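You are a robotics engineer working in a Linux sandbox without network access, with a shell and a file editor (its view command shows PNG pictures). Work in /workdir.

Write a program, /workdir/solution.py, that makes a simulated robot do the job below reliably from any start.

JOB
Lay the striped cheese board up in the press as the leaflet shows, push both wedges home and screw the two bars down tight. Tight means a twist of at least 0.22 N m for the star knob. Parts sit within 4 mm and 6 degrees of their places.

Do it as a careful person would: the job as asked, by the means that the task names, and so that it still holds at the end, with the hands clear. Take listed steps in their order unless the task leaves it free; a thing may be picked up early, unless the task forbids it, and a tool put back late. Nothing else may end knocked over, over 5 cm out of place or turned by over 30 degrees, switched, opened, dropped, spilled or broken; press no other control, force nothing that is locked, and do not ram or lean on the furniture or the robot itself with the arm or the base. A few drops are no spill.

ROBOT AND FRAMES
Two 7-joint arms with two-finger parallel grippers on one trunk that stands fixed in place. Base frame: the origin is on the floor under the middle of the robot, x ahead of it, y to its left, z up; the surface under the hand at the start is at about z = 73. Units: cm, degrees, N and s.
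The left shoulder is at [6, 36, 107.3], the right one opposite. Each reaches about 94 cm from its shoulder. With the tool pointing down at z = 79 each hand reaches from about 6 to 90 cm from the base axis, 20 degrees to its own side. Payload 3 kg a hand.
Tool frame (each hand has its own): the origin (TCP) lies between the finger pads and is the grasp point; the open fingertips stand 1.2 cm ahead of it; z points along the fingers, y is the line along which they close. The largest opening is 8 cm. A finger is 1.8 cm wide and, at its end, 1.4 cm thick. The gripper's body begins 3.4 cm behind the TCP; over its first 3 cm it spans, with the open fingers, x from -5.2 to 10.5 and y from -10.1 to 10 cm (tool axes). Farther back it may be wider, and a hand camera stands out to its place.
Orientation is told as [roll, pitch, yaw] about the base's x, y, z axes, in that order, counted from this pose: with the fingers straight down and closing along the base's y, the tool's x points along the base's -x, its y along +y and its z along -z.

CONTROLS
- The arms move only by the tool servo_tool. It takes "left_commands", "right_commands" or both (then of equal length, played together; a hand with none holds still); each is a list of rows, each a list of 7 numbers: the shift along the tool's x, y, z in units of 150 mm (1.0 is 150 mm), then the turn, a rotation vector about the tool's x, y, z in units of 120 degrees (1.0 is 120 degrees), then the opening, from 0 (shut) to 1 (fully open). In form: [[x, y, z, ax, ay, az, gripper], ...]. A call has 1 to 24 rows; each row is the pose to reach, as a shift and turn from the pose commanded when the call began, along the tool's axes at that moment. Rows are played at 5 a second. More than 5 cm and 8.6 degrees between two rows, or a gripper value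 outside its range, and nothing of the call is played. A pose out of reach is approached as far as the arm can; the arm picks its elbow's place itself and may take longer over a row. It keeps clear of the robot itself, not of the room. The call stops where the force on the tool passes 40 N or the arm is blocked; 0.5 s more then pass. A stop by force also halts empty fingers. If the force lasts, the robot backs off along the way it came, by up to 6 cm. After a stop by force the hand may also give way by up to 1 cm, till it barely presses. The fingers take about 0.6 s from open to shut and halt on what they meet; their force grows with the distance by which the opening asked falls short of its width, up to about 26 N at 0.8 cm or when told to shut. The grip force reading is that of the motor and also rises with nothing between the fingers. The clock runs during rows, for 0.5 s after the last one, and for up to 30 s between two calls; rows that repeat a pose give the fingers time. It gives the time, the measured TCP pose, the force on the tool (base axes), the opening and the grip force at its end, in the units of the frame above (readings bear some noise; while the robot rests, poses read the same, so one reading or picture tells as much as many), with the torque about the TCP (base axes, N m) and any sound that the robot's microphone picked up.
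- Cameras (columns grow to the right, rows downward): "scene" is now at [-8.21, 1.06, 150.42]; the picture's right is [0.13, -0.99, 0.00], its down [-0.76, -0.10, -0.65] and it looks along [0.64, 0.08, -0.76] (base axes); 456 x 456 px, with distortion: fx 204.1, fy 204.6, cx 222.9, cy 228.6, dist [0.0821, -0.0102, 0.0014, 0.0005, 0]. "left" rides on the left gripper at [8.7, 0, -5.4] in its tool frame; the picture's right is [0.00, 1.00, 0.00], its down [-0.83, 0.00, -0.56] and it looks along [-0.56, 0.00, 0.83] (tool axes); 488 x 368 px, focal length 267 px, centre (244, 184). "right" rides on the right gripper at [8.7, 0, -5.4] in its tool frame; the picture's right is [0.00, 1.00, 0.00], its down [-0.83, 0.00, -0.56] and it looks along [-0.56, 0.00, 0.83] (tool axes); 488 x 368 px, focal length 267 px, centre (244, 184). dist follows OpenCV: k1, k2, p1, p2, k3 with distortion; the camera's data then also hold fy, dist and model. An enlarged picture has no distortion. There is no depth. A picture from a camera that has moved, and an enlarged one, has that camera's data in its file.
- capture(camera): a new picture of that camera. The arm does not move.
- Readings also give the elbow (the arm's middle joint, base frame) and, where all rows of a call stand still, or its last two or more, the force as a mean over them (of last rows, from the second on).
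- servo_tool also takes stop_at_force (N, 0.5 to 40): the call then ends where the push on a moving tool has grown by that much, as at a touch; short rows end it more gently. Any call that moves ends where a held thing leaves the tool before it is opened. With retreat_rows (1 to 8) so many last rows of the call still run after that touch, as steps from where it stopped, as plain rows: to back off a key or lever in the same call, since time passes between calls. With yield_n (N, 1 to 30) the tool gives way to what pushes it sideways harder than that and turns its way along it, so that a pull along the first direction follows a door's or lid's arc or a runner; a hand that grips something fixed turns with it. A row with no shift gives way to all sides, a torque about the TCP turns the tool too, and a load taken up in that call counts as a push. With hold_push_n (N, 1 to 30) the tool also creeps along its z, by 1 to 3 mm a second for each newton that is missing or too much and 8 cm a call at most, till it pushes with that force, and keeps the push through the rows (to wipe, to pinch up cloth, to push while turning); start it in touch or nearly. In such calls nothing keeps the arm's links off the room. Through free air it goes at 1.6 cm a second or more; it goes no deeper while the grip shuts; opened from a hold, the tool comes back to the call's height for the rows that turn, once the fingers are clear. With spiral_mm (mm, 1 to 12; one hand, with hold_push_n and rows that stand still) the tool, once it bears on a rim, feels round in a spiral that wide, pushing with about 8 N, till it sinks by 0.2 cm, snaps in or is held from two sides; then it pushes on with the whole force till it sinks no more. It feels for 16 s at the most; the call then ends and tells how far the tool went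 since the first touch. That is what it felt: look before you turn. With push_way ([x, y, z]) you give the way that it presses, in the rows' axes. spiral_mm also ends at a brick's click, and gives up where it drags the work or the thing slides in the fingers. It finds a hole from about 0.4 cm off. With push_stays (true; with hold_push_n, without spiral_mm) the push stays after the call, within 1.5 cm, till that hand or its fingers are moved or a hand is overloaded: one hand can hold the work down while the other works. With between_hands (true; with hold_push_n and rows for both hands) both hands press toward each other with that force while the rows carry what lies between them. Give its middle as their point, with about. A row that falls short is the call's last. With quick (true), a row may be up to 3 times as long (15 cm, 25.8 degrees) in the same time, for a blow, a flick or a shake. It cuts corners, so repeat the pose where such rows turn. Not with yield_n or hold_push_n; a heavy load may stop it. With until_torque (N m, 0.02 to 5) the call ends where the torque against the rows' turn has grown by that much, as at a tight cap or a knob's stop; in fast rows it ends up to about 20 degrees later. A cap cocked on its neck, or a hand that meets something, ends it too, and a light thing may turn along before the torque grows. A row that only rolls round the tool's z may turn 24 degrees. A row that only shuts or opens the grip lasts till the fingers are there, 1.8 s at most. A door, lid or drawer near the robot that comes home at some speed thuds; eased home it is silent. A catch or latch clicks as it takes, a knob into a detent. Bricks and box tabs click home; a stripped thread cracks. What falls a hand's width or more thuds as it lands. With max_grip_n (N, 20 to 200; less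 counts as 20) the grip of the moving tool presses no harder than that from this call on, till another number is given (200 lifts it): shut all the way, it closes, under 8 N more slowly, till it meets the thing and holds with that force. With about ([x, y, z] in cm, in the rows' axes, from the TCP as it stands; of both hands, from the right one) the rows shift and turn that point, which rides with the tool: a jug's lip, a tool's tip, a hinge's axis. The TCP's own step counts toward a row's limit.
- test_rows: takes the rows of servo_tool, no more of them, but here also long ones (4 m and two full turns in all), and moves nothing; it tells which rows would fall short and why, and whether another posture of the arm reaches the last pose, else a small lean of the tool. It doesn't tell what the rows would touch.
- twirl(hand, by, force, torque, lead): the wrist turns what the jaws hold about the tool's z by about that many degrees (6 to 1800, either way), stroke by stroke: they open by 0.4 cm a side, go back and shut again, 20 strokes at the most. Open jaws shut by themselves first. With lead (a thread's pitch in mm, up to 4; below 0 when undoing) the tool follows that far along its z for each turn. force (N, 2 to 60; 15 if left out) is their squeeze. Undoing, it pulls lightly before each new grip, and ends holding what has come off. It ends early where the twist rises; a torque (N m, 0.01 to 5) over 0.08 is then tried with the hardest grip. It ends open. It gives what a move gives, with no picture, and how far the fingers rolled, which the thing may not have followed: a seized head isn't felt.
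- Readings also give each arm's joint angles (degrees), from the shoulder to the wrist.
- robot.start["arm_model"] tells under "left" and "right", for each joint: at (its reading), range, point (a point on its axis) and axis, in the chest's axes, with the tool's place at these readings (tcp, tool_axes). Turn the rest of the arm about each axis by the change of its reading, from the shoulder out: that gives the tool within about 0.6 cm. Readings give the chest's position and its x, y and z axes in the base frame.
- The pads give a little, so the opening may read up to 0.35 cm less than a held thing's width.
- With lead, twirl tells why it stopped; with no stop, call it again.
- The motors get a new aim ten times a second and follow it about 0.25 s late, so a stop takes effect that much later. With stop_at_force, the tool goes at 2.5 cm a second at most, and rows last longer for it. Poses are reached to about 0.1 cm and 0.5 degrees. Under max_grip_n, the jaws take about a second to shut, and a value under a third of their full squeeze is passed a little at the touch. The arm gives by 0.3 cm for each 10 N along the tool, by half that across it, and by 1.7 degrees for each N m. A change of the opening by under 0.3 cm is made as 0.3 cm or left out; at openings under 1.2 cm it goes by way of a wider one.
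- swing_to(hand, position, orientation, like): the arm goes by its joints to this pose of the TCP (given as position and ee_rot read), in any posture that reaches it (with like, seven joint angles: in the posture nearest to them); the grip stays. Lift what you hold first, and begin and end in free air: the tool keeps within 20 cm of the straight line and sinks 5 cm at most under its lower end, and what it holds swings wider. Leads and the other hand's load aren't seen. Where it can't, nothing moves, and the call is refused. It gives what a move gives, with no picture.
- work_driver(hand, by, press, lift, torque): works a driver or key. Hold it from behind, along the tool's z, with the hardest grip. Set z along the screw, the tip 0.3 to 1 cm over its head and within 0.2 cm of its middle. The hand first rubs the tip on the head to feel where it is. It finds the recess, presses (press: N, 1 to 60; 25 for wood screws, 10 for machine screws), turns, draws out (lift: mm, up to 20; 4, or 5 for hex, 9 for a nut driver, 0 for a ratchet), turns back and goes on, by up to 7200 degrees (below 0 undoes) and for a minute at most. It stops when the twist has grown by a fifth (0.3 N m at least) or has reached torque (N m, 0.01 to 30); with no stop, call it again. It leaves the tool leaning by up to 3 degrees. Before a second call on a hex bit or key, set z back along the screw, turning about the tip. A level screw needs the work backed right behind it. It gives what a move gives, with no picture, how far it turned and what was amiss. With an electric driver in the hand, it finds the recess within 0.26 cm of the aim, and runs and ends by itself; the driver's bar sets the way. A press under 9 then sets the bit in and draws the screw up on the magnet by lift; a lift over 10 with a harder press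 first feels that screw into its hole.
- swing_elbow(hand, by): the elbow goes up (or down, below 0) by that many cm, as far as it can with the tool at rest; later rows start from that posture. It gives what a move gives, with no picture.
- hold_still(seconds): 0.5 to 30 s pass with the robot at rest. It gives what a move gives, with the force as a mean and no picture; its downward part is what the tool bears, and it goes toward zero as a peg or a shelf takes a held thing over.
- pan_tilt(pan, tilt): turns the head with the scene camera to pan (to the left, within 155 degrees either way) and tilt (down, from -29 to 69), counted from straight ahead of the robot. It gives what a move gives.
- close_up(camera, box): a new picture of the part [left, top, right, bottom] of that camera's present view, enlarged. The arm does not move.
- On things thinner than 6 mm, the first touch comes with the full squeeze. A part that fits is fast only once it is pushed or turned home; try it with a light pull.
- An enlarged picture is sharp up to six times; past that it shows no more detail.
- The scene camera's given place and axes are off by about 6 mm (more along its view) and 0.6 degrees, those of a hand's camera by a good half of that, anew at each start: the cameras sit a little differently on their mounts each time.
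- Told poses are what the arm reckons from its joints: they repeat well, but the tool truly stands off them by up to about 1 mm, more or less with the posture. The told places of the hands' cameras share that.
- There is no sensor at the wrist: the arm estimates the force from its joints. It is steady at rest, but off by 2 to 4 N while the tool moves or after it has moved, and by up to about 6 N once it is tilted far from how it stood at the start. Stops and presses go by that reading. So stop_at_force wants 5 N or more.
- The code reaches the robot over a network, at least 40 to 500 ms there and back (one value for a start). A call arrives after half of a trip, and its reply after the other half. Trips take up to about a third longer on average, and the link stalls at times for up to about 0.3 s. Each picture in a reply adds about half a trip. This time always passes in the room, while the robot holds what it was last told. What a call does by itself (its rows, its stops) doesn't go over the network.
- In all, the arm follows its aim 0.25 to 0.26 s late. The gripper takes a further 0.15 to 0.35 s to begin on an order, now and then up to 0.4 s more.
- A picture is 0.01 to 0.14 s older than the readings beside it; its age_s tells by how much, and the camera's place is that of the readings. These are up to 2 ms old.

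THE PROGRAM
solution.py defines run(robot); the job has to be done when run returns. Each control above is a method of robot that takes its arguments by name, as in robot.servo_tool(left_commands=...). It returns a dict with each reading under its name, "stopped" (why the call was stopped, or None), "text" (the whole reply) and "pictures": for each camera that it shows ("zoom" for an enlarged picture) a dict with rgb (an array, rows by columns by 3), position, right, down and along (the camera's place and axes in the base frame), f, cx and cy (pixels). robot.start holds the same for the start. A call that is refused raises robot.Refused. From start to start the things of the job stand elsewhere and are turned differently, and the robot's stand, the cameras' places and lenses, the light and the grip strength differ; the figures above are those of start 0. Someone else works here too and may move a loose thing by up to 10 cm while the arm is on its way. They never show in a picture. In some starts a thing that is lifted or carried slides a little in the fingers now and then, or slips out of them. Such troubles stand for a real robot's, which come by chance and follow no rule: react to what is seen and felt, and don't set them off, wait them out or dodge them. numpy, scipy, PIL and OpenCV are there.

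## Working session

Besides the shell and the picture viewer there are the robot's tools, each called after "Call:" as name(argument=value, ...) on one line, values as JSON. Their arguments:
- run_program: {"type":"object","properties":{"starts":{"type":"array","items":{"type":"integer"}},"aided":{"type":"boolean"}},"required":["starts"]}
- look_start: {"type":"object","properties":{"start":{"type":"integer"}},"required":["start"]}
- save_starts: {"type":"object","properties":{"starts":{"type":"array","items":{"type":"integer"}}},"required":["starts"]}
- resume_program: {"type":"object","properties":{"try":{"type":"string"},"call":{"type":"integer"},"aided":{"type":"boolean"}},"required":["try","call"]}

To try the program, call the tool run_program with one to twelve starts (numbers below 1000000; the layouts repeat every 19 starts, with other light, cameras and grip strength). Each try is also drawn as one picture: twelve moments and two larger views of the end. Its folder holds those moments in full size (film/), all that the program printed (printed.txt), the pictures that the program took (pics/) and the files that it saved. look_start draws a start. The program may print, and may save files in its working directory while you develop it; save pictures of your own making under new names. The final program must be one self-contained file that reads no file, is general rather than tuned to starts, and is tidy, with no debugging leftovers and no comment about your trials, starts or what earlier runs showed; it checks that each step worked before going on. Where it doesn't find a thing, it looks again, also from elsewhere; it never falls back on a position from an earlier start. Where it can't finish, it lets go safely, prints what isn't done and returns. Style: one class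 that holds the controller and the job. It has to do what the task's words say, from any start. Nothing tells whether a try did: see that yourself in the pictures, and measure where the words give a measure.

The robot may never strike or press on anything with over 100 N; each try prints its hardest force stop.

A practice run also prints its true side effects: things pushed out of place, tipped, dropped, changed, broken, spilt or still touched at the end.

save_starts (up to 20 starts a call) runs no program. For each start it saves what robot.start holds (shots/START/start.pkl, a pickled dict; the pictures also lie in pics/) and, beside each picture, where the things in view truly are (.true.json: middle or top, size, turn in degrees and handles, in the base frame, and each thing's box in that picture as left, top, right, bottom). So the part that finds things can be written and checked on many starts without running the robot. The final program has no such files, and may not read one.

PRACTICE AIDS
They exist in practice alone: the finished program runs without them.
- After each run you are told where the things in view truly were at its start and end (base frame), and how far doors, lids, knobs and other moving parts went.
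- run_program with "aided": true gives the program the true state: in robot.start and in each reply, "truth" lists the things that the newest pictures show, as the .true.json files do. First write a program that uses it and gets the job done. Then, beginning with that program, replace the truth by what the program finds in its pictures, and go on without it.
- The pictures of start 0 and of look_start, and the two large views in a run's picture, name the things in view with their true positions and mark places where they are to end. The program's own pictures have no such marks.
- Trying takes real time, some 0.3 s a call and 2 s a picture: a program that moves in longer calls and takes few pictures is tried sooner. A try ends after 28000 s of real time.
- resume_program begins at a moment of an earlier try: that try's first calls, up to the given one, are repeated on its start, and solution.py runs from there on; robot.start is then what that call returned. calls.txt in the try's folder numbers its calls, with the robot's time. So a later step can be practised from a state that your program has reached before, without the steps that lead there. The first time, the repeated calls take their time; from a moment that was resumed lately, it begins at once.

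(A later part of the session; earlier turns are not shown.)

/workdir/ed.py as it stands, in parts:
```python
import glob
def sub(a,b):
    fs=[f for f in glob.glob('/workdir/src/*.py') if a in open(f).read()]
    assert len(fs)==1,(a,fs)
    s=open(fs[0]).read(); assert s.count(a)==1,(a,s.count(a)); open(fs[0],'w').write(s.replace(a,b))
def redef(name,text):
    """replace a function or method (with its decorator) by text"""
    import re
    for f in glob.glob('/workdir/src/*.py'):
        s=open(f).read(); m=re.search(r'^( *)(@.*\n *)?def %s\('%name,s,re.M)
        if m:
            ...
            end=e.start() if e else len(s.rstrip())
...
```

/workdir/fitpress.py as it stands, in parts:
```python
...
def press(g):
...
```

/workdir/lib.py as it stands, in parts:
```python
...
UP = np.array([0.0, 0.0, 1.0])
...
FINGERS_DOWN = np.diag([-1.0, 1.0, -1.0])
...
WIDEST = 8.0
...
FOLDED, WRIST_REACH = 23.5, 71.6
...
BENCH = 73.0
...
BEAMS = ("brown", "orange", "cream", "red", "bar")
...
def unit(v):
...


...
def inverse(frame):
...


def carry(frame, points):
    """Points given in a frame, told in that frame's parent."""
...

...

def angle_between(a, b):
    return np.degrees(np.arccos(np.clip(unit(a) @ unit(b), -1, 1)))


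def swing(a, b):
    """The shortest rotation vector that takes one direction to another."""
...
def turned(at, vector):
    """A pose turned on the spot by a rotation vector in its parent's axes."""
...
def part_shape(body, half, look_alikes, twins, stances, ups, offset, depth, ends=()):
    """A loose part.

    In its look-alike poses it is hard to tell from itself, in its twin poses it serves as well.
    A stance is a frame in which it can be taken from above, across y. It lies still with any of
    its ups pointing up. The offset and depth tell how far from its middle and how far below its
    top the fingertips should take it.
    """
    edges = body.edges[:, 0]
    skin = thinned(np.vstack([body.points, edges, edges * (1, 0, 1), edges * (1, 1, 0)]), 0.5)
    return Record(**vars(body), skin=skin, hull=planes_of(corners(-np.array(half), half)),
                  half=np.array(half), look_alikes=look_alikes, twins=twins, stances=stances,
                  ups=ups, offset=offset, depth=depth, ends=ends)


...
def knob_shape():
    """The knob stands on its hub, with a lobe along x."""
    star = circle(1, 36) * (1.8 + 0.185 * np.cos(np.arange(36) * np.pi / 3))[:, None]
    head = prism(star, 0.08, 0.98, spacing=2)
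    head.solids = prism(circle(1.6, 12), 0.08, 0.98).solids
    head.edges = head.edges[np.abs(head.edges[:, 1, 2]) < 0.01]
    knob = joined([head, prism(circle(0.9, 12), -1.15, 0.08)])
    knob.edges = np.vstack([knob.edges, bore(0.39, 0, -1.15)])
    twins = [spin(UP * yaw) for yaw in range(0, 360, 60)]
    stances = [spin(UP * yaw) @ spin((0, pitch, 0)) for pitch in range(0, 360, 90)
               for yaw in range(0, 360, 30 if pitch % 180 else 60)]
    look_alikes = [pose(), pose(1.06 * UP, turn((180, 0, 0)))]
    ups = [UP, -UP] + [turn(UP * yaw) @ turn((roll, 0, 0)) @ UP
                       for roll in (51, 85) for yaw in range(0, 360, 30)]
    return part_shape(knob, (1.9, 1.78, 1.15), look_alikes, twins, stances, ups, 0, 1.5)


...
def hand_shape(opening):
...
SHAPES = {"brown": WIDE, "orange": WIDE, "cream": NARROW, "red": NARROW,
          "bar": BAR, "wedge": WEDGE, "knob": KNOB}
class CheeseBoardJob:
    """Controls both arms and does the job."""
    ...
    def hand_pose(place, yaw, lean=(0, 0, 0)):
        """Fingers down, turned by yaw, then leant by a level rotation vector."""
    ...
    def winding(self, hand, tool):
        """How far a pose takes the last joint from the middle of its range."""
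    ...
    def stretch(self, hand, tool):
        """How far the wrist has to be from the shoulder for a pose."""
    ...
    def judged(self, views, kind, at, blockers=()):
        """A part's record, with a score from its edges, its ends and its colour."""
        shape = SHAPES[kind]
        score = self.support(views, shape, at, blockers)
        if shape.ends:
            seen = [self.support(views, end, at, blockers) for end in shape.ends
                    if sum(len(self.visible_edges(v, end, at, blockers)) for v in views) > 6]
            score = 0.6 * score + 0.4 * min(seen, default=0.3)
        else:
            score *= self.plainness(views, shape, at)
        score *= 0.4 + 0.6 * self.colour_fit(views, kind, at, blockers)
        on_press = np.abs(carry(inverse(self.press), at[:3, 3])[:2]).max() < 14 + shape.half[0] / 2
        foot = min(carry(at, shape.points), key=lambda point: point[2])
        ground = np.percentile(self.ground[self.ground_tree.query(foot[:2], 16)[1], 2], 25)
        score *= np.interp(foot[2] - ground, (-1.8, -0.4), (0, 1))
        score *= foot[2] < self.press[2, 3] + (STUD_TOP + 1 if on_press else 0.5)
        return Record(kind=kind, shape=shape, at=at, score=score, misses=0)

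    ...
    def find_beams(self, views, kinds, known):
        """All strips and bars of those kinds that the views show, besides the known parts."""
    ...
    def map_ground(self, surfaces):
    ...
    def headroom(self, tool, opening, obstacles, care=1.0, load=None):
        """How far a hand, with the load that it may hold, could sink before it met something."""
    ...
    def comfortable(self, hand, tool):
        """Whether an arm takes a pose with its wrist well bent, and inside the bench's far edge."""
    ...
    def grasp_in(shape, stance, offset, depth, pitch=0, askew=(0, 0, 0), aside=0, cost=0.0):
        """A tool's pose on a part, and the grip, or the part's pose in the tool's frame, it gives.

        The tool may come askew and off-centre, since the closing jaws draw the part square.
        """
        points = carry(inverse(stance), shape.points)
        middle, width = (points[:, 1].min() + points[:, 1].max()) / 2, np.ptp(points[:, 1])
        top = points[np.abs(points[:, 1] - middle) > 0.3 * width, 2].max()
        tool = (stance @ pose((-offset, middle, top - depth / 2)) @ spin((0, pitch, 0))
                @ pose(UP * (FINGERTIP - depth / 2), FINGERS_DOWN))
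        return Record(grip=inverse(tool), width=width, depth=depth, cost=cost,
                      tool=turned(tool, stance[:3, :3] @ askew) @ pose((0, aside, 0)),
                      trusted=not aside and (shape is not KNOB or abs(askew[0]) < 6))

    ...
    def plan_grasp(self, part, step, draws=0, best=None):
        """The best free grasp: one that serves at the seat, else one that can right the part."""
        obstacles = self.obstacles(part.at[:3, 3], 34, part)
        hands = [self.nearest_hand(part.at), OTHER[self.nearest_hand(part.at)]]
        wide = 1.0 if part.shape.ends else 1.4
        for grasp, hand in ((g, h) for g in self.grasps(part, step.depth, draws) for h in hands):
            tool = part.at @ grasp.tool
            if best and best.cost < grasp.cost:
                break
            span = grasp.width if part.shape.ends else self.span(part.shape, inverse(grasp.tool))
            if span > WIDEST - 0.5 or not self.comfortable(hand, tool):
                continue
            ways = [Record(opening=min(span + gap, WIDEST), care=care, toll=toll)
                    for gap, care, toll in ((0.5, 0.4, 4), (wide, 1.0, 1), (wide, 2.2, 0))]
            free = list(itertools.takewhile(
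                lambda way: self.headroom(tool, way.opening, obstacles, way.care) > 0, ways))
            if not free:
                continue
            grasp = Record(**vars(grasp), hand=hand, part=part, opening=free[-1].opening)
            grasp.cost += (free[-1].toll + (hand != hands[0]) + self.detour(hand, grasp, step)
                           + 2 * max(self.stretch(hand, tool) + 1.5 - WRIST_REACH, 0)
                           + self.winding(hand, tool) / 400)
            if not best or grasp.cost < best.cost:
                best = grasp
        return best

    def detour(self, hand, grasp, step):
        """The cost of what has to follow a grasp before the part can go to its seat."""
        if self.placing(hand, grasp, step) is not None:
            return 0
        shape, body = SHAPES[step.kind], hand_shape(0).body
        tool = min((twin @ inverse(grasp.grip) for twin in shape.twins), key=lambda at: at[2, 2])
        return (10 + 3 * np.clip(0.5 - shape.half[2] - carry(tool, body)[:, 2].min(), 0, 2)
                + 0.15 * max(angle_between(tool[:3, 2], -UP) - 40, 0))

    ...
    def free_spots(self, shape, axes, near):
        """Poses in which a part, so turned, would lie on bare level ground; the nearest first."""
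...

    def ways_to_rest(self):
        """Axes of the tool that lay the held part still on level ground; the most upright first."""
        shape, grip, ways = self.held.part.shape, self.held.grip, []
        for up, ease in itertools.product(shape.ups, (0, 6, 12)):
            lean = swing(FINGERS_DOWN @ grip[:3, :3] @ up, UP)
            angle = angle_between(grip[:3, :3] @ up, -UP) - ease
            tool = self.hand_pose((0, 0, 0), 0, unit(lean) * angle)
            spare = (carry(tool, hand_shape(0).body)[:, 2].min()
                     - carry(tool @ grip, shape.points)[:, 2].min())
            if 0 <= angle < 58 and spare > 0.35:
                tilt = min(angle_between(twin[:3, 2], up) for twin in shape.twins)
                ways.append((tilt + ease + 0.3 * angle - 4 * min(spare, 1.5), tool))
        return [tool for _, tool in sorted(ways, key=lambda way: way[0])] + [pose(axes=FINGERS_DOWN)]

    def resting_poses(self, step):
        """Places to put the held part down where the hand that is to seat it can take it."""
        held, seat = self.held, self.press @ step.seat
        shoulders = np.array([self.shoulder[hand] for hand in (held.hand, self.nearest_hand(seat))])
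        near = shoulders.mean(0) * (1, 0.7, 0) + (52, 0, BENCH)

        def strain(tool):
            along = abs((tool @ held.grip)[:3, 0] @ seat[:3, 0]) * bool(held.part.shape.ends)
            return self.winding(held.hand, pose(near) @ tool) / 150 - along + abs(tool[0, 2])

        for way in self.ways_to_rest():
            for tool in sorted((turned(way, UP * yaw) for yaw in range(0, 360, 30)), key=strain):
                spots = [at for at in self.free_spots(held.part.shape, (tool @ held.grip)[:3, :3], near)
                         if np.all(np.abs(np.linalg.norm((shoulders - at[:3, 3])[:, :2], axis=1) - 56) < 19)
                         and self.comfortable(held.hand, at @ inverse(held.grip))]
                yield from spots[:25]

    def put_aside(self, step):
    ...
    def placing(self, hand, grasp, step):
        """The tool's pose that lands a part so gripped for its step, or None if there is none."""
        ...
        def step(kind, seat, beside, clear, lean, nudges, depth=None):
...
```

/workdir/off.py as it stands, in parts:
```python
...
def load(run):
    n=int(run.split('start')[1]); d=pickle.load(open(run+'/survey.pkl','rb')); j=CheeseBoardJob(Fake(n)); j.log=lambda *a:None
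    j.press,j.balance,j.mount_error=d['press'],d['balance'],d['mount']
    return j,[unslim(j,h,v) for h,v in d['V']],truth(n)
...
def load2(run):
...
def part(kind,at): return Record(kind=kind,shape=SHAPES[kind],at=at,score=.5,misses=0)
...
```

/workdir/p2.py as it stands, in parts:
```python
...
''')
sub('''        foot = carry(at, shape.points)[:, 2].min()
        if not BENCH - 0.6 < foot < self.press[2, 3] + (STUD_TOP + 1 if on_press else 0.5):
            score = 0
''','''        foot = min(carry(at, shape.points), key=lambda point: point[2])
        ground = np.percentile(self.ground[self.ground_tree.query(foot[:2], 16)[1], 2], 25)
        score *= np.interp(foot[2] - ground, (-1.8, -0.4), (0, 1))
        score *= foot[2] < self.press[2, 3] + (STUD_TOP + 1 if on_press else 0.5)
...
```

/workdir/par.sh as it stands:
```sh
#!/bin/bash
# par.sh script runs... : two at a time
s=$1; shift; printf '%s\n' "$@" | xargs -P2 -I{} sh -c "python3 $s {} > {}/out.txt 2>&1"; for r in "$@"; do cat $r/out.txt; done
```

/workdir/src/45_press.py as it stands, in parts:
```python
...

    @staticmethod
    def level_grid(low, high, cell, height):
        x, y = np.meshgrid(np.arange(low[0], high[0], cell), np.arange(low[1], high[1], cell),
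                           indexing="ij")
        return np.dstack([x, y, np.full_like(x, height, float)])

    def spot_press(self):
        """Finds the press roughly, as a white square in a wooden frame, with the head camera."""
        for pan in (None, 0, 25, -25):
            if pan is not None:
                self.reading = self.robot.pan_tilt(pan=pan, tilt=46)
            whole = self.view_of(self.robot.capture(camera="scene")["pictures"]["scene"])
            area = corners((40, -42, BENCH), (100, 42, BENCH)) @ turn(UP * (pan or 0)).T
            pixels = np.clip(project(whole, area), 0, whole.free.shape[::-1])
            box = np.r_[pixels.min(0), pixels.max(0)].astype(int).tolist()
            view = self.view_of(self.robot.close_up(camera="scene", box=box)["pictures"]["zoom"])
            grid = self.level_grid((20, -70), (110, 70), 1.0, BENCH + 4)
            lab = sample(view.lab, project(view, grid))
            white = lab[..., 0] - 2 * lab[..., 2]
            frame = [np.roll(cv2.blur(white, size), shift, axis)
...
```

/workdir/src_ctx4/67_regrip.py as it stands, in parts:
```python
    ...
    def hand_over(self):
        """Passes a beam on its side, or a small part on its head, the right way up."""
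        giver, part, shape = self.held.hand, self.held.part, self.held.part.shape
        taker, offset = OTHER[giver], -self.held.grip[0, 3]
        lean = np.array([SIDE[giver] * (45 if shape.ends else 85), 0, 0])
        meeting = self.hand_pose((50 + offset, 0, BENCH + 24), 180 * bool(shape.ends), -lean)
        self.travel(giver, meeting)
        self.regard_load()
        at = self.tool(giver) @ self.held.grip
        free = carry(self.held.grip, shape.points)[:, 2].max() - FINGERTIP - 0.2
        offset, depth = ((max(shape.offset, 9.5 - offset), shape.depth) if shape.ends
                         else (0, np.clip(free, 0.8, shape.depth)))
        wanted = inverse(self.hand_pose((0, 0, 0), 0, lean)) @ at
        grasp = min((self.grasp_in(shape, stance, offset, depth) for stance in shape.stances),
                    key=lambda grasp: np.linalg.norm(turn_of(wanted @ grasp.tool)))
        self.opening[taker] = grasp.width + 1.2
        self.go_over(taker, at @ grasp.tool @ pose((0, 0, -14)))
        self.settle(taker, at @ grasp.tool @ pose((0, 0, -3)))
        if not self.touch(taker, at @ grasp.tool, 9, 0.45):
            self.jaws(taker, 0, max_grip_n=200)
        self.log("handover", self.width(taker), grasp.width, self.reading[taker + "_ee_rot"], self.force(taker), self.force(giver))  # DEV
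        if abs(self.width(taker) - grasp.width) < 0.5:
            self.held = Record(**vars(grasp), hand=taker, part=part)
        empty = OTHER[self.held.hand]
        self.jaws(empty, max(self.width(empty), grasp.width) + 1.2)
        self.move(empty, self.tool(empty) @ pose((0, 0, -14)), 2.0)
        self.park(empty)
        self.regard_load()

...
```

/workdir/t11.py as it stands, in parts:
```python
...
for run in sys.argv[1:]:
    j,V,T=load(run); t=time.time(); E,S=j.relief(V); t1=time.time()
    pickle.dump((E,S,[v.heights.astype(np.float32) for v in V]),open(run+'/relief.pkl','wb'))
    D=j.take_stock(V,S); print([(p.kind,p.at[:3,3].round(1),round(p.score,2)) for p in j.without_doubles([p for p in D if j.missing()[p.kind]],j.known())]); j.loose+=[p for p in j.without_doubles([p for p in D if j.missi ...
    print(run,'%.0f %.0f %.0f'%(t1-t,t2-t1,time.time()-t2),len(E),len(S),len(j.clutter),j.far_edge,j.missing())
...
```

```bash
cd /workdir && cat > p5.py <<'E'
from ed import *
sub('> 0.3 * width, 2]','> 0.46 * width, 2]')
sub('for roll in (51, 85) for yaw','for roll in (51, 72, 93) for yaw')
sub('ups=ups, offset','ups=np.array(ups), offset')
redef('ways_to_rest','''
    @staticmethod
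    def ways_to_rest(shape, grip):
        """How a part so gripped can be laid on level ground, the most nearly upright way first.

        Each way is given as its cost and as the upward direction in the tool's frame.
        """
        ups, ways = shape.ups @ grip[:3, :3].T, [(200, -UP)]
        tilts = arccos(np.max([shape.ups @ twin[:3, 2] for twin in shape.twins], 0))
        for ease in (0, 6, 12):
            leans = np.radians(np.maximum(arccos(-ups[:, 2:]) - ease, 0))
            eased = np.sin(leans) * unit(ups * (1, 1, 0)) - np.cos(leans) * UP
            spare = ((hand_shape(0).body @ eased.T).min(0)
                     - (carry(grip, shape.points) @ eased.T).min(0))
            costs = tilts + ease + 17 * leans[:, 0] + 4 * np.maximum(1.5 - spare, 0)
            fit = (leans[:, 0] < 1) & (spare > 0.35)
            ways += zip(costs[fit], eased[fit])
        return sorted(ways, key=lambda way: way[0])
''')
sub('''        for way in self.ways_to_rest():
            for tool in sorted((turned(way, UP * yaw) for yaw in range(0, 360, 30)), key=strain):
                spots = [at for at in self.free_spots(held.part.shape, (tool @ held.grip)[:3, :3], near)
                         if np.all(np.abs(np.linalg.norm((shoulders - at[:3, 3])[:, :2], axis=1) - 56) < 19)
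                         and self.comfortable(held.hand, at @ inverse(held.grip))]
                yield from spots[:25]
''','''        def handy(at):
            reaches = np.linalg.norm((shoulders - at[:3, 3])[:, :2], axis=1)
            return (37 < reaches.min() and reaches.max() < 75
                    and self.comfortable(held.hand, at @ inverse(held.grip)))

        for _, up in self.ways_to_rest(shape, held.grip):
            way = self.hand_pose((0, 0, 0), 0, swing(FINGERS_DOWN @ up, UP))
            for tool in sorted((turned(way, UP * yaw) for yaw in range(0, 360, 30)), key=strain):
                spots = self.free_spots(shape, (tool @ held.grip)[:3, :3], near)
                yield from itertools.islice(filter(handy, spots), 25)
''')
sub('''        held, seat = self.held, self.press @ step.seat
        shoulders''','''        held, shape, seat = self.held, self.held.part.shape, self.press @ step.seat
        shoulders''')
sub('* bool(held.part.shape.ends)','* bool(shape.ends)')
redef('angle_between','''
def arccos(cosine):
    return np.degrees(np.arccos(np.clip(cosine, -1, 1)))


def angle_between(a, b):
    return arccos(unit(a) @ unit(b))
''')
redef('detour','''
    def detour(self, hand, grasp, step):
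        """The cost of what has to follow a grasp before the part can go to its seat."""
        if self.placing(hand, grasp, step) is not None:
            return 0
        return 10 + 0.2 * self.ways_to_rest(SHAPES[step.kind], grasp.grip)[0][0]
''')
sub('''            ways = [Record(opening=min(span + gap, WIDEST), care=care, toll=toll)
                    for gap, care, toll in ((0.5, 0.4, 4), (wide, 1.0, 1), (wide, 2.2, 0))]
            free = list(itertools.takewhile(
                lambda way: self.headroom(tool, way.opening, obstacles, way.care) > 0, ways))
            if not free:
                continue
            grasp = Record(**vars(grasp), hand=hand, part=part, opening=free[-1].opening)
            grasp.cost += (free[-1].toll + (hand != hands[0]) + self.detour(hand, grasp, step)
                           + 2 * max(self.stretch(hand, tool) + 1.5 - WRIST_REACH, 0)
                           + self.winding(hand, tool) / 400)
            if not best or grasp.cost < best.cost:
                best = grasp
''','''            cost = (grasp.cost + (hand != hands[0]) + self.detour(hand, grasp, step)
                    + 2 * max(self.stretch(hand, tool) + 1.5 - WRIST_REACH, 0)
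                    + self.winding(hand, tool) / 400)
            for gap, care, toll in ((0.5, 0.4, 4), (wide, 1.0, 1), (wide, 2.2, 0)):
                opening = min(span + gap, WIDEST)
                if best and best.cost <= cost or self.headroom(tool, opening, obstacles, care) <= 0:
                    break
                if not best or cost + toll < best.cost:
                    best = Record(**dict(vars(grasp), cost=cost + toll), hand=hand, part=part,
                                  opening=opening)
''')
E
python3 p5.py; python3 t40.py
```

```text
runs/021_start18
   knob [56.7 17.1 75.2] left cost 45.4 yaw 90 [-44.  -0.] [ 0.16 -0.    0.9 ] o 6.1 d 0.3 17.0s 
      aside [ 50.  -24.   76.4] tilt 99 -90 [-37.   0.] 0.0s
   knob [ 50.  -24.   76.4] right cost 17.1 yaw 90 [38. -0.] [0.14 0.   0.67] o 5.0 d 1.5 2.3s 
      aside [ 62.  -28.   75.6] tilt 12 90 [-43.   0.] 0.0s
   knob [ 62.  -28.   75.6] right cost 0.1 yaw 30 [ 0. -0.] [-0.  -0.   0.7] o 5.0 d 1.5 0.0s 
runs/021_start10
   knob [91.2 34.7 75.2] left cost 39.2 yaw -180 [ -0. -44.] [0.32 0.   0.52] o 5.0 d 0.8 3.4s 
      aside [52.  18.  76.4] tilt 99 -90 [-37.  -0.] 0.0s
   knob [52.  18.  76.4] left cost 22.4 yaw -90 [15. -0.] [-0.05  0.    0.71] o 5.0 d 1.5 10.1s 
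      aside [ 40.  -12.   74.5] tilt 51 -90 [-27.  -0.] 0.1s
   knob [ 40.  -12.   74.5] right cost 14.9 yaw 90 [13. -0.] [0.19 0.   0.62] o 5.0 d 1.5 1.0s 
      aside [ 62.  -30.   75.4] tilt 0 90 [-38.   0.] 0.1s
   knob [ 62.  -30.   75.4] right cost 0.1 yaw 30 [-0.  0.] [ 0.  -0.   0.7] o 5.0 d 1.5 0.1s 
runs/021_start10
   knob [ 40.  -26.   74.1] right cost 38.9 yaw 180 [-0. 24.] [-0.19  0.    0.43] o 5.0 d 0.8 15.4s 
      aside [ 62.  -30.   76.4] tilt 105 120 [-44. -25.] 0.3s
   knob [ 62.  -30.   76.4] right cost 17.2 yaw 120 [33. 19.] [0.14 0.   0.67] o 5.0 d 1.5 3.9s 
      aside [ 62.  -30.   75.6] tilt 12 90 [-43.   0.] 0.1s
   knob [ 62.  -30.   75.6] right cost 0.1 yaw 30 [ 0. -0.] [-0.   0.   0.7] o 5.0 d 1.5 0.1s 
runs/021_start1
   knob [ 67.  -22.   75.3] right cost 38.6 yaw 60 [ 21. -12.] [-0.19 -0.    0.43] o 5.0 d 0.8 10.5s 
      aside [ 62.  -26.   76.4] tilt 105 90 [-51.   0.] 0.1s
   knob [ 62.  -26.   76.4] right cost 18.1 yaw 90 [38. -0.] [ 0.14 -0.    0.67] o 5.0 d 1.5 2.9s 
      aside [ 62.  -24.   75.5] tilt 12 90 [-43.   0.] 0.0s
   knob [ 62.  -24.   75.5] right cost 0.1 yaw 30 [ 0. -0.] [0.  0.  0.7] o 5.0 d 1.5 0.1s 
runs/021_start9
  DRAG knob [94.55 37.3  75.77] [-0.87  0.5   0.  ] (np.float64(0.9), 8.0, -180, array([  0., -45.,   0.])) 2.3s
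   knob [90.2 39.8 75.8] left cost 29.7 yaw -78 [  1. -15.] [-0.54 -0.    0.9 ] o 6.7 d 1.0 2.8s untrusted
      aside [34.  -4.  74.1] tilt 0 -90 [51. -0.] 0.0s
   knob [34.  -4.  74.1] right cost 0.1 yaw 120 [-0.  0.] [-0.   0.   0.7] o 5.0 d 1.5 0.1s 
runs/021_start9
   knob [89.  37.3 75.8] left cost 21.7 yaw -8 [-17. -17.] [-0.32 -0.    0.65] o 5.5 d 1.2 1.7s untrusted
      aside [42.  16.  74.1] tilt 0 -90 [33. -0.] 0.0s
   knob [42.  16.  74.1] left cost 0.1 yaw -120 [ 0. -0.] [0.  0.  0.7] o 5.0 d 1.5 0.1s 
runs/021_start9
   wedge [ 50.  -25.   76.5] right cost 34.3 yaw -0 [-0. 52.] [-0.83  0.    0.92] o 5.0 d 1.9 5.9s 
      aside [ 62.  -22.   76.1] tilt 96 90 [32. -0.] 0.1s
   wedge [ 62.  -22.   76.1] right cost 16.7 yaw 90 [-52.   0.] [-0.47  0.    0.64] o 5.0 d 1.9 1.3s 
      aside [ 54.  -22.   76.7] tilt 6 90 [32. -0.] 0.0s
   wedge [ 54.  -22.   76.7] right cost 0.1 yaw 90 [-0.  0.] [0.   0.   1.62] o 5.0 d 1.9 0.0s 
runs/021_start9
   wedge [ 50. -25.  76.] right cost 19.9 yaw 90 [35. -0.] [0.49 0.   0.97] o 3.6 d 1.9 2.1s 
      aside [ 62.  -22.   76.6] tilt 0 90 [-55.   0.] 0.1s
   wedge [ 62.  -22.   76.6] right cost 0.3 yaw 180 [ 0. -0.] [0.   0.   1.62] o 5.0 d 1.9 0.0s 
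```

```bash
cd /workdir && sed -i 's/    D=j.take_stock(V,S);/    j.map_ground(S); D=j.take_stock(V,S);/; s/j,V,T=load(run); t=time/j,V,T=load(run); t=time/' t11.py && sed -i "s/j.press,j.balance,j.mount_error=d\['press'\],d\['balance'\],d\['mount'\]/&; rebalance(j)/" off.py && time ./par.sh t11.py runs/014_start{19,21,28,32,33,34} | cut -c1-330 | sed 's/array//g; s/np.float64//g'
```

```text
[('orange', ([68.4, 42.2, 75.3]), (0.53)), ('brown', ([68.8, 38.1, 75. ]), (0.44))]
runs/014_start19 17 148 0 23261 22411 2387 102.31585420412911 Counter({'brown': 1})
  TILT wedge [ 84.16 -39.57  76.41] [-0.11 -0.36  0.93] 28
  MISSED brown [68.8, 37.6, 75.3] 0
   brown 0.60 [4.01 0.14 0.18] orange 0.53 [4.2  0.27 0.47] cream 0.69 [4.59 0.   0.14] red 0.74 [4.15 0.55 0.37] bar 0.79 [4.5  0.06 0.25] wedge 0.64 [4.32 0.13 0.37]
[(([92.4, 40.9, 75.2]), (0.71)), (([84.2, 32.2, 75.3]), (0.69)), (([87.5, 50.2, 75.4]), (0.68)), (([ 59.3, -35.8,  75.4]), (0.64))]
[('knob', ([82.9, 39.3, 75.5]), (0.57)), ('knob', ([89.7, 40.3, 75.5]), (0.55)), ('brown', ([68.5, 14. , 75.4]), (0.55)), ('brown', ([67.5, 24.8, 75.5]), (0.47)), ('red', ([44.9, 23.1, 74.9]), (0.45)), ('knob', ([ 84.9, -70.9,  76.1]), (0.4
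runs/014_start21 24 159 0 22479 21746 2549 101.43492349021595 Counter({'brown': 1, 'red': 1})
  TILT bar [ 53.21 -33.71  75.4 ] [1.   0.   0.07] 0
  EXTRA cream [ 68.85 -30.08  75.21] [-1.   -0.02 -0.  ] 0.61 e=0.53
  MISSED cream [68.8, -30.6, 75.3] 0
  MISSED red [44.8, 23.0, 74.8] 8
  MISSED brown [67.5, 24.7, 75.3] 0
   brown 0.55 [3.93 0.15 0.19] orange 0.69 [4.25 0.25 0.44] cream 0.66 [4.5  0.01 0.15] red 0.82 [4.14 0.59 0.43] bar 0.72 [4.47 0.07 0.27] wedge 0.81 [4.23 0.14 0.4 ]
[(([ 69.1, -46.6,  75.5]), (0.7)), (([83.3, 33. , 75.5]), (0.61)), (([82.9, 39.3, 75.5]), (0.57)), (([89.7, 40.3, 75.5]), (0.55))]
[('cream', ([66.2, 16.2, 77.6]), (0.46)), ('bar', ([100.6, -24.3,  74.2]), (0.41)), ('cream', ([83.2, 16.6, 74.8]), (0.37))]
runs/014_start28 24 134 0 24047 23272 2773 101.96576439607594 Counter({'cream': 1, 'bar': 1})
  MISSED cream [46.2, 36.0, 74.1] 0
  MISSED bar [43.2, -15.7, 74.7] 31
   brown 0.65 [4.01 0.15 0.21] orange 0.76 [4.29 0.28 0.49] cream 0.65 [ 4.63 -0.    0.17] red 0.71 [4.19 0.57 0.41] bar 0.84 [4.45 0.09 0.3 ] wedge 0.74 [4.26 0.15 0.4 ]
[(([93.1, 42.5, 75.4]), (0.79)), (([94.1, 36.2, 75.4]), (0.78)), (([83.3, 49.2, 75.4]), (0.73)), (([ 77.8, -35.9,  75.1]), (0.63))]
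[('cream', ([46.2, 18.4, 73.7]), (0.46)), ('cream', ([82.3, -2.7, 75.8]), (0.42)), ('cream', ([83.3,  6.7, 74.6]), (0.37))]
runs/014_start32 24 115 0 22551 22426 2211 102.25515927142838 Counter({'cream': 1})
  TILT bar [ 46.12 -23.03  74.21] [-0.13 -0.    0.99] 0
  MISSED cream [46.0, 18.3, 73.7] 90
   brown 0.64 [3.99 0.17 0.22] orange 0.81 [4.28 0.3  0.5 ] cream 0.67 [4.59 0.01 0.17] red 0.73 [4.14 0.58 0.42] bar 0.80 [4.62 0.04 0.25] wedge 0.82 [4.23 0.15 0.4 ]
[(([92.5, 30.6, 75.3]), (0.84)), (([89.5, 23.6, 75.3]), (0.83)), (([88.3, 39.6, 75.3]), (0.79)), (([ 53.5, -35.5,  75.4]), (0.65))]
[('cream', ([ 68.7, -15.9,  75.4]), (0.46)), ('cream', ([83.1,  2.9, 74.6]), (0.37))]
runs/014_start33 25 96 0 21698 21402 2316 102.25747885303957 Counter({'cream': 1})
  MISSED cream [68.8, -16.0, 75.3] 0
   brown 0.65 [3.81 0.14 0.19] orange 0.70 [4.14 0.29 0.48] cream 0.62 [4.49 0.01 0.16] red 0.75 [3.94 0.65 0.45] bar 0.81 [4.43 0.08 0.29] wedge 0.74 [4.12 0.16 0.39]
[(([88.5, 38.7, 75.3]), (0.78)), (([ 43.9, -22.3,  74.2]), (0.78)), (([84.2, 32.2, 75.4]), (0.77)), (([91. , 47.6, 75.4]), (0.72))]
[('knob', ([ 69.1, -42.1,  75.4]), (0.54)), ('orange', ([68.5, 37.2, 75.4]), (0.54)), ('cream', ([44.1, 28.2, 75. ]), (0.47)), ('cream', ([ 83.5, -59. ,  73.9]), (0.39)), ('cream', ([82.4, 10.2, 75.5]), (0.38)), ('cream', ([49.6,  7. , 73.6]), np.flo
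runs/014_start34 24 152 0 24697 22727 2381 102.12098340963263 Counter({'cream': 1})
  TILT bar [44.3   0.62 74.46] [0.97 0.09 0.23] 90
  MISSED cream [44.5, 28.4, 74.7] 8
   brown 0.61 [3.94 0.16 0.24] orange 0.54 [4.17 0.28 0.51] cream 0.66 [4.59 0.   0.17] red 0.74 [4.11 0.57 0.43] bar 0.69 [4.52 0.06 0.26] wedge 0.64 [4.2  0.15 0.43]
[(([94. , 32.8, 75.2]), (0.82)), (([89. , 39.9, 75.3]), (0.78)), (([89.6, 25.9, 75.3]), (0.63)), (([ 69.1, -42.1,  75.4]), (0.54))]
real	8m22.750s
user	15m39.858s
sys	0m3.054s
```

```bash
cd /workdir && cat > p5.py <<'E'
from ed import *
sub('''        foot = min(carry(at, shape.points), key=lambda point: point[2])
        ground = np.percentile(self.ground[self.ground_tree.query(foot[:2], 16)[1], 2], 25)
        score *= np.interp(foot[2] - ground, (-1.8, -0.4), (0, 1))
        score *= foot[2] < self.press[2, 3]''','''        foot = carry(at, shape.points)[:, 2].min()
        around = self.ground[self.ground_tree.query(at[:2, 3], 60)[1]]
        ringed = not shape.ends and np.linalg.norm((around.mean(0) - at[:3, 3])[:2]) < 2
        ground = np.percentile(around[:, 2], 12) if ringed else BENCH
        score *= np.interp(foot - ground, (-1.8, -0.4), (0, 1))
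        score *= foot < self.press[2, 3]''')
E
python3 p5.py; cat t2.py; cat > t2.py <<'E'
from off import *
import off
for run in sys.argv[1:]:
  for dog in (1,0):
    j,V,T,E,S=load2(run); j.map_ground(S); t=time.time()
    if not dog:
        g=CheeseBoardJob.grain
        def gr(view,blur):
            if view.grain is None: g(view,blur)
            return cv2.GaussianBlur(view.grain * np.float32(np.hypot(blur, 0.8) / 0.8 / 127), (0, 0), blur)
        j.grain=gr
    F=j.find_beams(V,BEAMS,[]); T=[x for x in T if x['kind'] in BEAMS]
    e=lambda p:min(np.linalg.norm(p.at[:3,3]-x['centre']) for x in T if x['kind']==p.kind)
    print(run,dog,'%.0fs'%(time.time()-t),sum(e(p)<1 for p in F),np.sort([p.score for p in F if e(p)<1]),'ph',np.array([p.score for p in F if e(p)>=1]))
E
./par.sh t2.py runs/014_start{21,28,32,34}
```

```text
from off import *
for run in sys.argv[1:]:
    j,V,T,E,S=load2(run); t=time.time(); F=j.find_beams(V,BEAMS,[]); print(run,len(F),'%.0fs'%(time.time()-t)); compare(j,V,F,T,BEAMS)
    F=[p for k in BEAMS for p in [q for q in F if q.kind==k][:COUNTS[k]]]; pickle.dump([(p.kind,p.at) for p in F],open(run+'/beams.pkl','wb'))
runs/014_start21 1 74s 13 [0.59 0.62 0.66 0.66 0.69 0.69 0.73 0.73 0.73 0.75 0.76 0.82 0.89] ph [0.37]
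runs/014_start21 0 61s 13 [0.59 0.61 0.62 0.66 0.67 0.69 0.7  0.73 0.73 0.73 0.75 0.82 0.85] ph [0.37]
runs/014_start28 1 70s 13 [0.65 0.65 0.66 0.69 0.7  0.71 0.73 0.74 0.76 0.76 0.77 0.81 0.84] ph [0.46 0.38 0.37]
runs/014_start28 0 65s 13 [0.65 0.66 0.67 0.69 0.7  0.7  0.74 0.76 0.76 0.76 0.77 0.81 0.84] ph [0.41]
runs/014_start32 1 82s 13 [0.73 0.74 0.75 0.75 0.79 0.79 0.8  0.8  0.8  0.81 0.82 0.83 0.83] ph [0.42 0.38 0.36]
runs/014_start32 0 84s 12 [0.73 0.74 0.75 0.75 0.79 0.79 0.8  0.81 0.82 0.83 0.83 0.83] ph [0.61 0.43 0.41 0.37 0.36]
runs/014_start34 1 82s 13 [0.64 0.66 0.69 0.73 0.74 0.74 0.75 0.75 0.76 0.77 0.77 0.79 0.79] ph [0.39 0.38 0.38]
runs/014_start34 0 65s 13 [0.64 0.66 0.69 0.73 0.74 0.74 0.75 0.75 0.76 0.77 0.77 0.79 0.79] ph [0.4  0.38 0.38]
```

```bash
cd /workdir && time ./par.sh t13.py runs/014_start{19,21,32,33,34} runs/018_start5 runs/021_start{1,9,11} | cut -c1-150 | sed 's/array//g; s/np.float64//g; s/  */ /g'
```

```text
runs/014_start19
 orange [68.4 42.2 75.3] left cost 4.2 yaw -1 [0. 0.] [-4.5 0. 0.62] o 2.7 d 1.7 0.1s 
 DRAG brown [68.49 23.79 75.31] [-0.26 0.97 0. ] ((1.83), 0, -40, ([ 0., -0., 0.])) 2.6s
 brown [68. 25.7 75.3] left cost 2.9 yaw -1 [0. 0.] [-1. 0. 0.62] o 3.2 d 1.7 0.1s 
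 orange [ 68.8 -11.2 75.4] right cost 6.4 yaw 1 [ 0. -0.] [-4.5 0. 1.17] o 2.7 d 1.1 0.4s 
 red [69. 33. 75.4] left cost 4.1 yaw 0 [-0. -0.] [-4.5 0. 0.62] o 1.9 d 1.7 0.1s 
 cream [ 43.4 -16.9 74.1] left cost 2.9 yaw -89 [-0. -0.] [-1. 0. 0.62] o 2.4 d 1.7 0.1s 
 none brown
 wedge [ 87.5 -31.9 76.6] right cost 4.1 yaw 161 [ -4. -11.] [-0.28 0. 1.59] o 5.7 d 1.9 0.1s 
 wedge [ 84.2 -39.6 76.4] right cost 22.2 yaw -64 [ -4. -13.] [0.55 0. 1.5 ] o 4.5 d 1.9 5.5s 
 aside [ 58. -24. 76.6] tilt 0 60 [ 21. -12.] 0.0s
 wedge [ 58. -24. 76.6] right cost 0.2 yaw -30 [ 0. -0.] [0. 0. 1.62] o 5.0 d 1.9 0.0s 
 knob [ 59.3 -35.8 75.4] right cost 10.2 yaw -33 [0. 0.] [-0. 0. 0.7] o 5.0 d 1.5 1.2s 
 aside [42. 0. 74.1] tilt 0 90 [ 0. -0.] 0.1s
 knob [42. 0. 74.1] left cost 1.0 yaw -90 [ 0. -0.] [ 0. -0. 0.7] o 5.0 d 1.5 0.1s 
 knob [84.2 32.2 75.3] left cost 11.8 yaw -30 [0. 0.] [-0. -0. 1.45] o 4.5 d 0.8 1.1s 
 knob [87.5 50.2 75.4] left cost 16.0 yaw 28 [ 11. -21.] [0.09 0. 0.68] o 5.3 d 1.5 1.0s 
 aside [62. 46. 75.4] tilt 0 -60 [-21. -12.] 0.0s
 knob [62. 46. 75.4] left cost 0.1 yaw -60 [-0. -0.] [0. 0. 0.7] o 5.0 d 1.5 0.0s 
 knob [92.4 40.9 75.2] left cost 17.4 yaw -175 [ 3. -35.] [-0.13 -0. 0.66] o 5.4 d 1.5 0.8s 
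 aside [42. 2. 74.1] tilt 0 -90 [35. -0.] 0.0s
 knob [42. 2. 74.1] left cost 0.0 yaw -90 [-0. 0.] [0. 0. 0.7] o 5.0 d 1.5 0.1s 
runs/014_start21
 brown [68.5 14. 75.4] left cost 6.4 yaw -1 [ 0. -0.] [-4.5 0. 1.17] o 2.7 d 1.1 0.5s 
 none red
 cream [ 68.8 -25.8 75.3] right cost 3.9 yaw 1 [-0. 0.] [-4.5 0. 1.57] o 2.4 d 0.8 0.1s 
 none brown
 wedge [ 78.7 -52.9 74.2] right cost 38.7 yaw -18 [-14. 1.] [0.39 0. 1.68] o 5.9 d 1.1 7.9s untrusted
 aside [ 62. -36. 75.5] tilt 81 60 [-3. -8.] 0.0s
 wedge [ 62. -36. 75.5] right cost 15.9 yaw -30 [22. 38.] [-0.47 0. 0.64] o 5.0 d 1.9 0.9s 
 aside [ 42. -24. 75.3] tilt 6 90 [32. -0.] 0.1s
 wedge [ 42. -24. 75.3] right cost 1.0 yaw -90 [12. -0.] [-0.28 0. 1.59] o 5.0 d 1.9 0.0s 
 bar [ 53.2 -33.7 75.4] right cost 28.3 yaw 90 [0. 0.] [-6.2 0. 0.82] o 3.4 d 1.7 0.1s 
 handover
 knob [ 69.1 -46.6 75.5] right cost 6.5 yaw -52 [0. 0.] [-0. 0. 0.7] o 4.3 d 1.5 0.8s 
 knob [89.7 40.3 75.5] left cost 16.3 yaw 38 [ 15. -19.] [0.09 0. 0.68] o 5.3 d 1.5 1.2s 
 aside [ 42. -24. 74.1] tilt 0 -90 [-24. 0.] 0.1s
 knob [ 42. -24. 74.1] right cost 0.1 yaw 90 [-0. 0.] [0. 0. 0.7] o 5.0 d 1.5 0.1s 
runs/014_start32
 orange [ 68.7 -21.3 75.4] right cost 6.3 yaw 1 [-0. -0.] [-4.5 0. 1.17] o 2.7 d 1.1 0.4s 
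 red [69.1 23.1 75.3] left cost 2.8 yaw -180 [0. 0.] [-7.5 0. 0.62] o 2.4 d 1.7 0.1s 
 none cream
 wedge [ 86. -32.5 76.6] right cost 7.8 yaw 188 [ 3. -24.] [-0.55 0. 1.5 ] o 4.8 d 1.9 0.3s 
 bar [ 46.1 -23. 74.2] right cost 2.7 yaw 90 [0. 0.] [-6.2 0. 1.27] o 3.6 d 1.1 0.1s 
 bar [43.2 12.7 74.1] left cost 3.9 yaw -89 [-0. -0.] [-6.2 0. 1.67] o 3.6 d 0.8 0.1s 
 knob [ 53.5 -35.5 75.4] right cost 10.0 yaw 49 [ 0. -0.] [0. 0. 0.7] o 5.0 d 1.5 1.1s 
 aside [50. 20. 75.5] tilt 0 90 [ 0. -0.] 0.1s
 knob [50. 20. 75.5] left cost 0.1 yaw -90 [ 0. -0.] [0. 0. 0.7] o 5.0 d 1.5 0.1s 
 knob [88.3 39.6 75.3] left cost 13.8 yaw 33 [ 13. -20.] [0.09 0. 0.68] o 5.0 d 1.5 1.0s 
 aside [ 42. -10. 74.1] tilt 0 -90 [-24. 0.] 0.1s
 knob [ 42. -10. 74.1] right cost 0.0 yaw 90 [-0. 0.] [0. 0. 0.7] o 5.0 d 1.5 0.1s 
 knob [92.5 30.6 75.3] left cost 18.8 yaw -185 [ -3. -35.] [-0.13 -0. 0.66] o 5.6 d 1.5 1.2s 
 aside [50. 24. 75.5] tilt 0 -90 [35. -0.] 0.1s
 knob [50. 24. 75.5] left cost 0.1 yaw -90 [-0. 0.] [ 0. -0. 0.7] o 5.0 d 1.5 0.1s 
 knob [89.5 23.6 75.3] left cost 19.2 yaw -57 [-29. -19.] [ 0.23 -0. 0.98] o 5.4 d 1.1 1.6s 
 aside [50. 20. 75.6] tilt 6 -90 [-29. 0.] 0.1s
 knob [50. 20. 75.6] left cost 0.1 yaw -90 [ 0. -0.] [-0. -0. 0.7] o 5.0 d 1.5 0.1s 
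runs/014_start33
 orange [ 68.7 -11.3 75.4] right cost 6.5 yaw 1 [-0. 0.] [-4.5 0. 1.17] o 2.7 d 1.1 0.4s 
 red [43.9 38.7 73.9] left cost 31.3 yaw -108 [-0. 0.] [-3. 0. 0.77] o 3.2 d 1.1 0.1s 
 handover
 none cream
 brown [68.4 23.8 75.4] left cost 4.1 yaw -1 [0. 0.] [-4.5 0. 1.57] o 2.7 d 0.8 0.1s 
 wedge [ 86.1 -30.2 76.6] right cost 3.9 yaw 59 [10. -6.] [0.28 0. 1.59] o 5.7 d 1.9 0.1s 
 wedge [ 92.4 -21.8 76.5] right cost 27.3 yaw 68 [ 30. -29.] [0.77 0. 1.38] o 7.3 d 1.9 3.5s 
 aside [ 62. -24. 76.6] tilt 0 90 [35. -0.] 0.1s
 wedge [ 62. -24. 76.6] right cost 0.4 yaw -90 [-0. 0.] [0. 0. 1.62] o 5.0 d 1.9 0.0s 
 knob [84.2 32.2 75.4] left cost 13.7 yaw -60 [-21. -12.] [ 0.09 -0. 0.68] o 5.0 d 1.5 1.6s 
 aside [42. -2. 74.1] tilt 0 -90 [-24. 0.] 0.0s
 knob [42. -2. 74.1] right cost 0.0 yaw 90 [-0. 0.] [0. 0. 0.7] o 5.0 d 1.5 0.1s 
 knob [88.5 38.7 75.3] left cost 14.0 yaw -40 [-15. -18.] [0.16 0. 1.01] o 5.0 d 1.1 0.7s 
 aside [58. 30. 75.4] tilt 0 -60 [-21. -12.] 0.0s
 knob [58. 30. 75.4] left cost 0.0 yaw -60 [-0. -0.] [-0. 0. 0.7] o 5.0 d 1.5 0.0s 
 knob [91. 47.6 75.4] left cost 19.1 yaw -158 [ 17. -41.] [-0.42 0. 1.28] o 5.0 d 0.8 1.0s 
 aside [42. 0. 74.1] tilt 0 -90 [44. -0.] 0.0s
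 knob [42. 0. 74.1] right cost 0.0 yaw 90 [-0. 0.] [0. 0. 0.7] o 5.0 d 1.5 0.1s 
runs/014_start34
 orange [ 68.8 -16.3 75.4] right cost 6.5 yaw 1 [ 0. -0.] [-4.5 0. 1.17] o 2.7 d 1.1 0.4s 
 none cream
 DRAG brown [68.43 18.73 75.33] [-0.97 0.26 0. ] ((1.82), 0, -90, ([ 0., -0., 0.])) 2.8s
 brown [66.5 19.3 75.3] left cost 1.2 yaw -1 [0. 0.] [-4.5 0. 1.57] o 3.2 d 0.8 0.0s 
 wedge [ 89.7 -30.6 76.5] right cost 8.0 yaw 81 [ -2. -16.] [0. 0. 1.62] o 6.9 d 1.9 0.2s 
 wedge [ 84.4 -41.8 76.6] right cost 9.2 yaw 9 [ 2. -12.] [0.28 0. 1.59] o 5.2 d 1.9 0.5s 
 bar [44.3 0.6 74.5] left cost 28.6 yaw -85 [ 0. -5.] [-6.2 0. 0.82] o 3.4 d 1.7 0.4s 
 handover
 knob [ 69.1 -42.1 75.4] right cost 14.0 yaw -98 [-24. 3.] [ 0.09 -0. 0.68] o 5.0 d 1.5 2.4s 
 aside [38. 8. 74.1] tilt 0 90 [24. -0.] 0.1s
 knob [38. 8. 74.1] left cost 0.0 yaw -90 [ 0. -0.] [0. 0. 0.7] o 5.0 d 1.5 0.1s 
 knob [89. 39.9 75.3] left cost 15.1 yaw 34 [ 13. -20.] [0.09 0. 0.68] o 5.3 d 1.5 1.1s 
 aside [40. -6. 74.1] tilt 0 -90 [-24. 0.] 0.1s
 knob [40. -6. 74.1] right cost 0.0 yaw 90 [-0. 0.] [0. 0. 0.7] o 5.0 d 1.5 0.1s 
 knob [89.6 25.9 75.3] left cost 23.7 yaw -49 [-26. -23.] [0.35 0. 1.34] o 4.6 d 0.8 6.1s 
 aside [62. 26. 75.4] tilt 0 -90 [-35. 0.] 0.1s
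 knob [62. 26. 75.4] left cost 0.1 yaw -90 [ 0. -0.] [-0. 0. 0.7] o 5.0 d 1.5 0.1s 
 knob [94. 32.8 75.2] left cost 24.2 yaw -191 [-10. -50.] [-0.13 0. 1.53] o 6.3 d 0.9 3.9s untrusted
 aside [40. 0. 74.1] tilt 0 -90 [51. -0.] 0.0s
 knob [40. 0. 74.1] right cost 0.0 yaw 90 [-0. 0.] [0. 0. 0.7] o 5.0 d 1.5 0.1s 
runs/018_start5
 orange [ 68.7 -11.5 75.4] right cost 6.5 yaw 1 [-0. 0.] [-4.5 0. 1.17] o 2.7 d 1.1 0.7s 
 brown [68.4 23.8 75.3] left cost 4.1 yaw -1 [0. 0.] [-4.5 0. 1.57] o 2.7 d 0.8 0.1s 
 wedge [ 85.4 -37.1 76.6] right cost 12.1 yaw 72 [ -9. -13.] [0. 0. 1.62] o 7.2 d 1.9 0.8s 
 wedge [ 93.8 -26. 76.5] right cost 21.6 yaw 38 [ 27. -35.] [0.94 0. 1.24] o 5.8 d 1.9 3.1s 
 aside [ 62. -24. 76.6] tilt 0 90 [44. -0.] 0.1s
 wedge [ 62. -24. 76.6] right cost 0.4 yaw -90 [-0. 0.] [0. 0. 1.62] o 5.0 d 1.9 0.0s 
 knob [ 69.7 -37.3 75.4] right cost 14.0 yaw -84 [-24. -3.] [ 0.09 -0. 0.68] o 5.0 d 1.5 2.6s 
 aside [40. 16. 74.1] tilt 0 90 [24. -0.] 0.1s
 knob [40. 16. 74.1] left cost 0.0 yaw -90 [ 0. -0.] [0. 0. 0.7] o 5.0 d 1.5 0.1s 
 knob [91.9 40.7 75.2] left cost 15.2 yaw -177 [ 2. -35.] [-0.13 -0. 0.66] o 5.0 d 1.5 0.9s 
 aside [42. 6. 74.1] tilt 0 -90 [35. -0.] 0.1s
 knob [42. 6. 74.1] left cost 3.0 yaw -90 [-0. 0.] [0. 0. 1.45] o 5.0 d 0.8 0.5s 
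 knob [91.5 47.6 75.2] left cost 19.7 yaw -127 [ 35. -27.] [-0.42 -0. 1.28] o 5.0 d 0.8 1.4s 
 aside [60. 36. 75.4] tilt 0 -90 [44. -0.] 0.1s
 knob [60. 36. 75.4] left cost 0.0 yaw -30 [-0. 0.] [-0. 0. 0.7] o 5.0 d 1.5 0.1s 
 DRAG knob [94.33 32.96 75.27] [-0.71 0.71 0. ] None 5.8s
runs/021_start1
 orange [68.5 42.3 75.3] left cost 4.5 yaw -181 [0. 0.] [-4.5 0. 0.62] o 2.7 d 1.7 0.2s 
 none brown
 orange [ 68.8 -11.4 75.2] right cost 6.4 yaw 1 [ 0. -0.] [-4.5 0. 1.17] o 2.7 d 1.1 0.5s 
 red [69.1 33.1 75.3] left cost 2.6 yaw 0 [0. 0.] [-7.5 0. 0.62] o 2.4 d 1.7 0.1s 
 cream [68.5 28.5 75.3] left cost 4.1 yaw -1 [-0. -0.] [-4.5 0. 0.62] o 1.9 d 1.7 0.2s 
 none brown
 wedge [ 94.4 -26.1 76.5] right cost 21.1 yaw 192 [ 11. -51.] [-1.06 0. 1.1 ] o 5.4 d 1.9 2.6s 
 aside [ 62. -24. 76.5] tilt 0 90 [-52. 0.] 0.1s
 wedge [ 62. -24. 76.5] right cost 0.3 yaw 180 [ 0. -0.] [0. 0. 1.62] o 5.0 d 1.9 0.0s 
 knob [ 73.1 -38.5 75.4] right cost 14.9 yaw 74 [-34. 10.] [-0.13 0. 0.66] o 5.0 d 1.5 2.5s 
 aside [ 62. -24. 75.4] tilt 0 90 [-35. 0.] 0.0s
 knob [ 62. -24. 75.4] right cost 0.1 yaw 30 [ 0. -0.] [0. 0. 0.7] o 5.0 d 1.5 0.1s 
 knob [92.5 43.5 75.3] left cost 20.4 yaw -168 [ 8. -34.] [-0.35 0. 1.34] o 5.5 d 0.8 3.2s 
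 aside [52. 30. 75.3] tilt 0 -90 [35. -0.] 0.1s
 knob [52. 30. 75.3] left cost 0.1 yaw -30 [-0. 0.] [-0. -0. 0.7] o 5.0 d 1.5 0.1s 
 knob [91.6 31.4 75.3] left cost 29.7 yaw -66 [-27. -17.] [-0.15 0. 1.81] o 7.6 d 0.6 6.2s untrusted
 aside [ 42. -20. 74.1] tilt 0 -90 [-32. 0.] 0.0s
 knob [ 42. -20. 74.1] right cost 0.1 yaw 90 [0. 0.] [ 0. -0. 0.7] o 5.0 d 1.5 0.1s 
runs/021_start9
 orange [ 68.8 -11.3 75.3] right cost 6.5 yaw 1 [ 0. -0.] [-4.5 0. 1.17] o 2.7 d 1.1 0.5s 
 DRAG brown [68.47 23.69 75.53] [-0.71 0.71 0. ] ((1.75), 8.0, -50, ([ 0., -0., 0.])) 2.5s
 brown [67.1 25.1 75.5] left cost 1.1 yaw -181 [0. 0.] [-3. 0. 1.57] o 3.2 d 0.8 0.0s 
 knob [93. 42.3 75.6] left cost 17.4 yaw -162 [ 11. -33.] [-0.23 0. 0.98] o 5.0 d 1.1 0.8s 
 aside [70. 32. 75.5] tilt 0 -90 [35. -0.] 0.1s
 knob [70. 32. 75.5] left cost 0.0 yaw -30 [-0. 0.] [-0. -0. 0.7] o 5.0 d 1.5 0.0s 
 knob [94. 36.1 75.5] left cost 28.1 yaw -185 [ -9. -37.] [-0.31 -0. 0.92] o 7.2 d 1.1 5.3s untrusted
 aside [34. -2. 74.1] tilt 0 -90 [37. -0.] 0.1s
 knob [34. -2. 74.1] right cost 0.1 yaw 150 [ 0. -0.] [0. 0. 0.7] o 5.0 d 1.5 0.1s 
runs/021_start11
 orange [ 68.8 -11.4 75.3] right cost 6.4 yaw 1 [-0. 0.] [-4.5 0. 1.17] o 2.7 d 1.1 0.5s 
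 brown [68.4 23.8 75.3] left cost 4.1 yaw -1 [0. 0.] [-4.5 0. 1.57] o 2.7 d 0.8 0.1s 
 wedge [ 85.1 -23. 76.6] right cost 4.8 yaw 192 [ 5. -23.] [-0.55 0. 1.5 ] o 5.7 d 1.9 0.1s 
 wedge [ 87.3 -36.2 76.6] right cost 12.9 yaw -45 [-17. -17.] [0.55 0. 1.5 ] o 4.5 d 1.9 0.6s 
 aside [ 60. -20. 76.5] tilt 0 60 [ 21. -12.] 0.1s
 wedge [ 60. -20. 76.5] right cost 0.2 yaw -30 [ 0. -0.] [0. 0. 1.62] o 5.0 d 1.9 0.0s 
 knob [86.7 35. 75.2] left cost 12.9 yaw -52 [-9. -7.] [0.05 0. 0.69] o 5.0 d 1.5 1.1s 
 aside [62. 28. 75.4] tilt 0 -60 [-10. -6.] 0.1s
 knob [62. 28. 75.4] left cost 0.0 yaw -60 [0. 0.] [-0. 0. 0.7] o 5.0 d 1.5 0.1s 
 knob [92. 41.5 75. ] left cost 15.1 yaw -171 [ 5. -35.] [-0.13 -0. 0.66] o 5.0 d 1.5 0.9s 
 aside [42. 2. 74.2] tilt 0 -90 [35. -0.] 0.1s
 knob [42. 2. 74.2] right cost 1.0 yaw 90 [-0. 0.] [0. 0. 0.7] o 5.0 d 1.5 0.1s 
 DRAG knob [94.09 32.95 75.27] [-0.71 0.71 0. ] None 6.9s
 none knob
real	2m31.145s
user	4m45.282s
sys	0m0.684s
```

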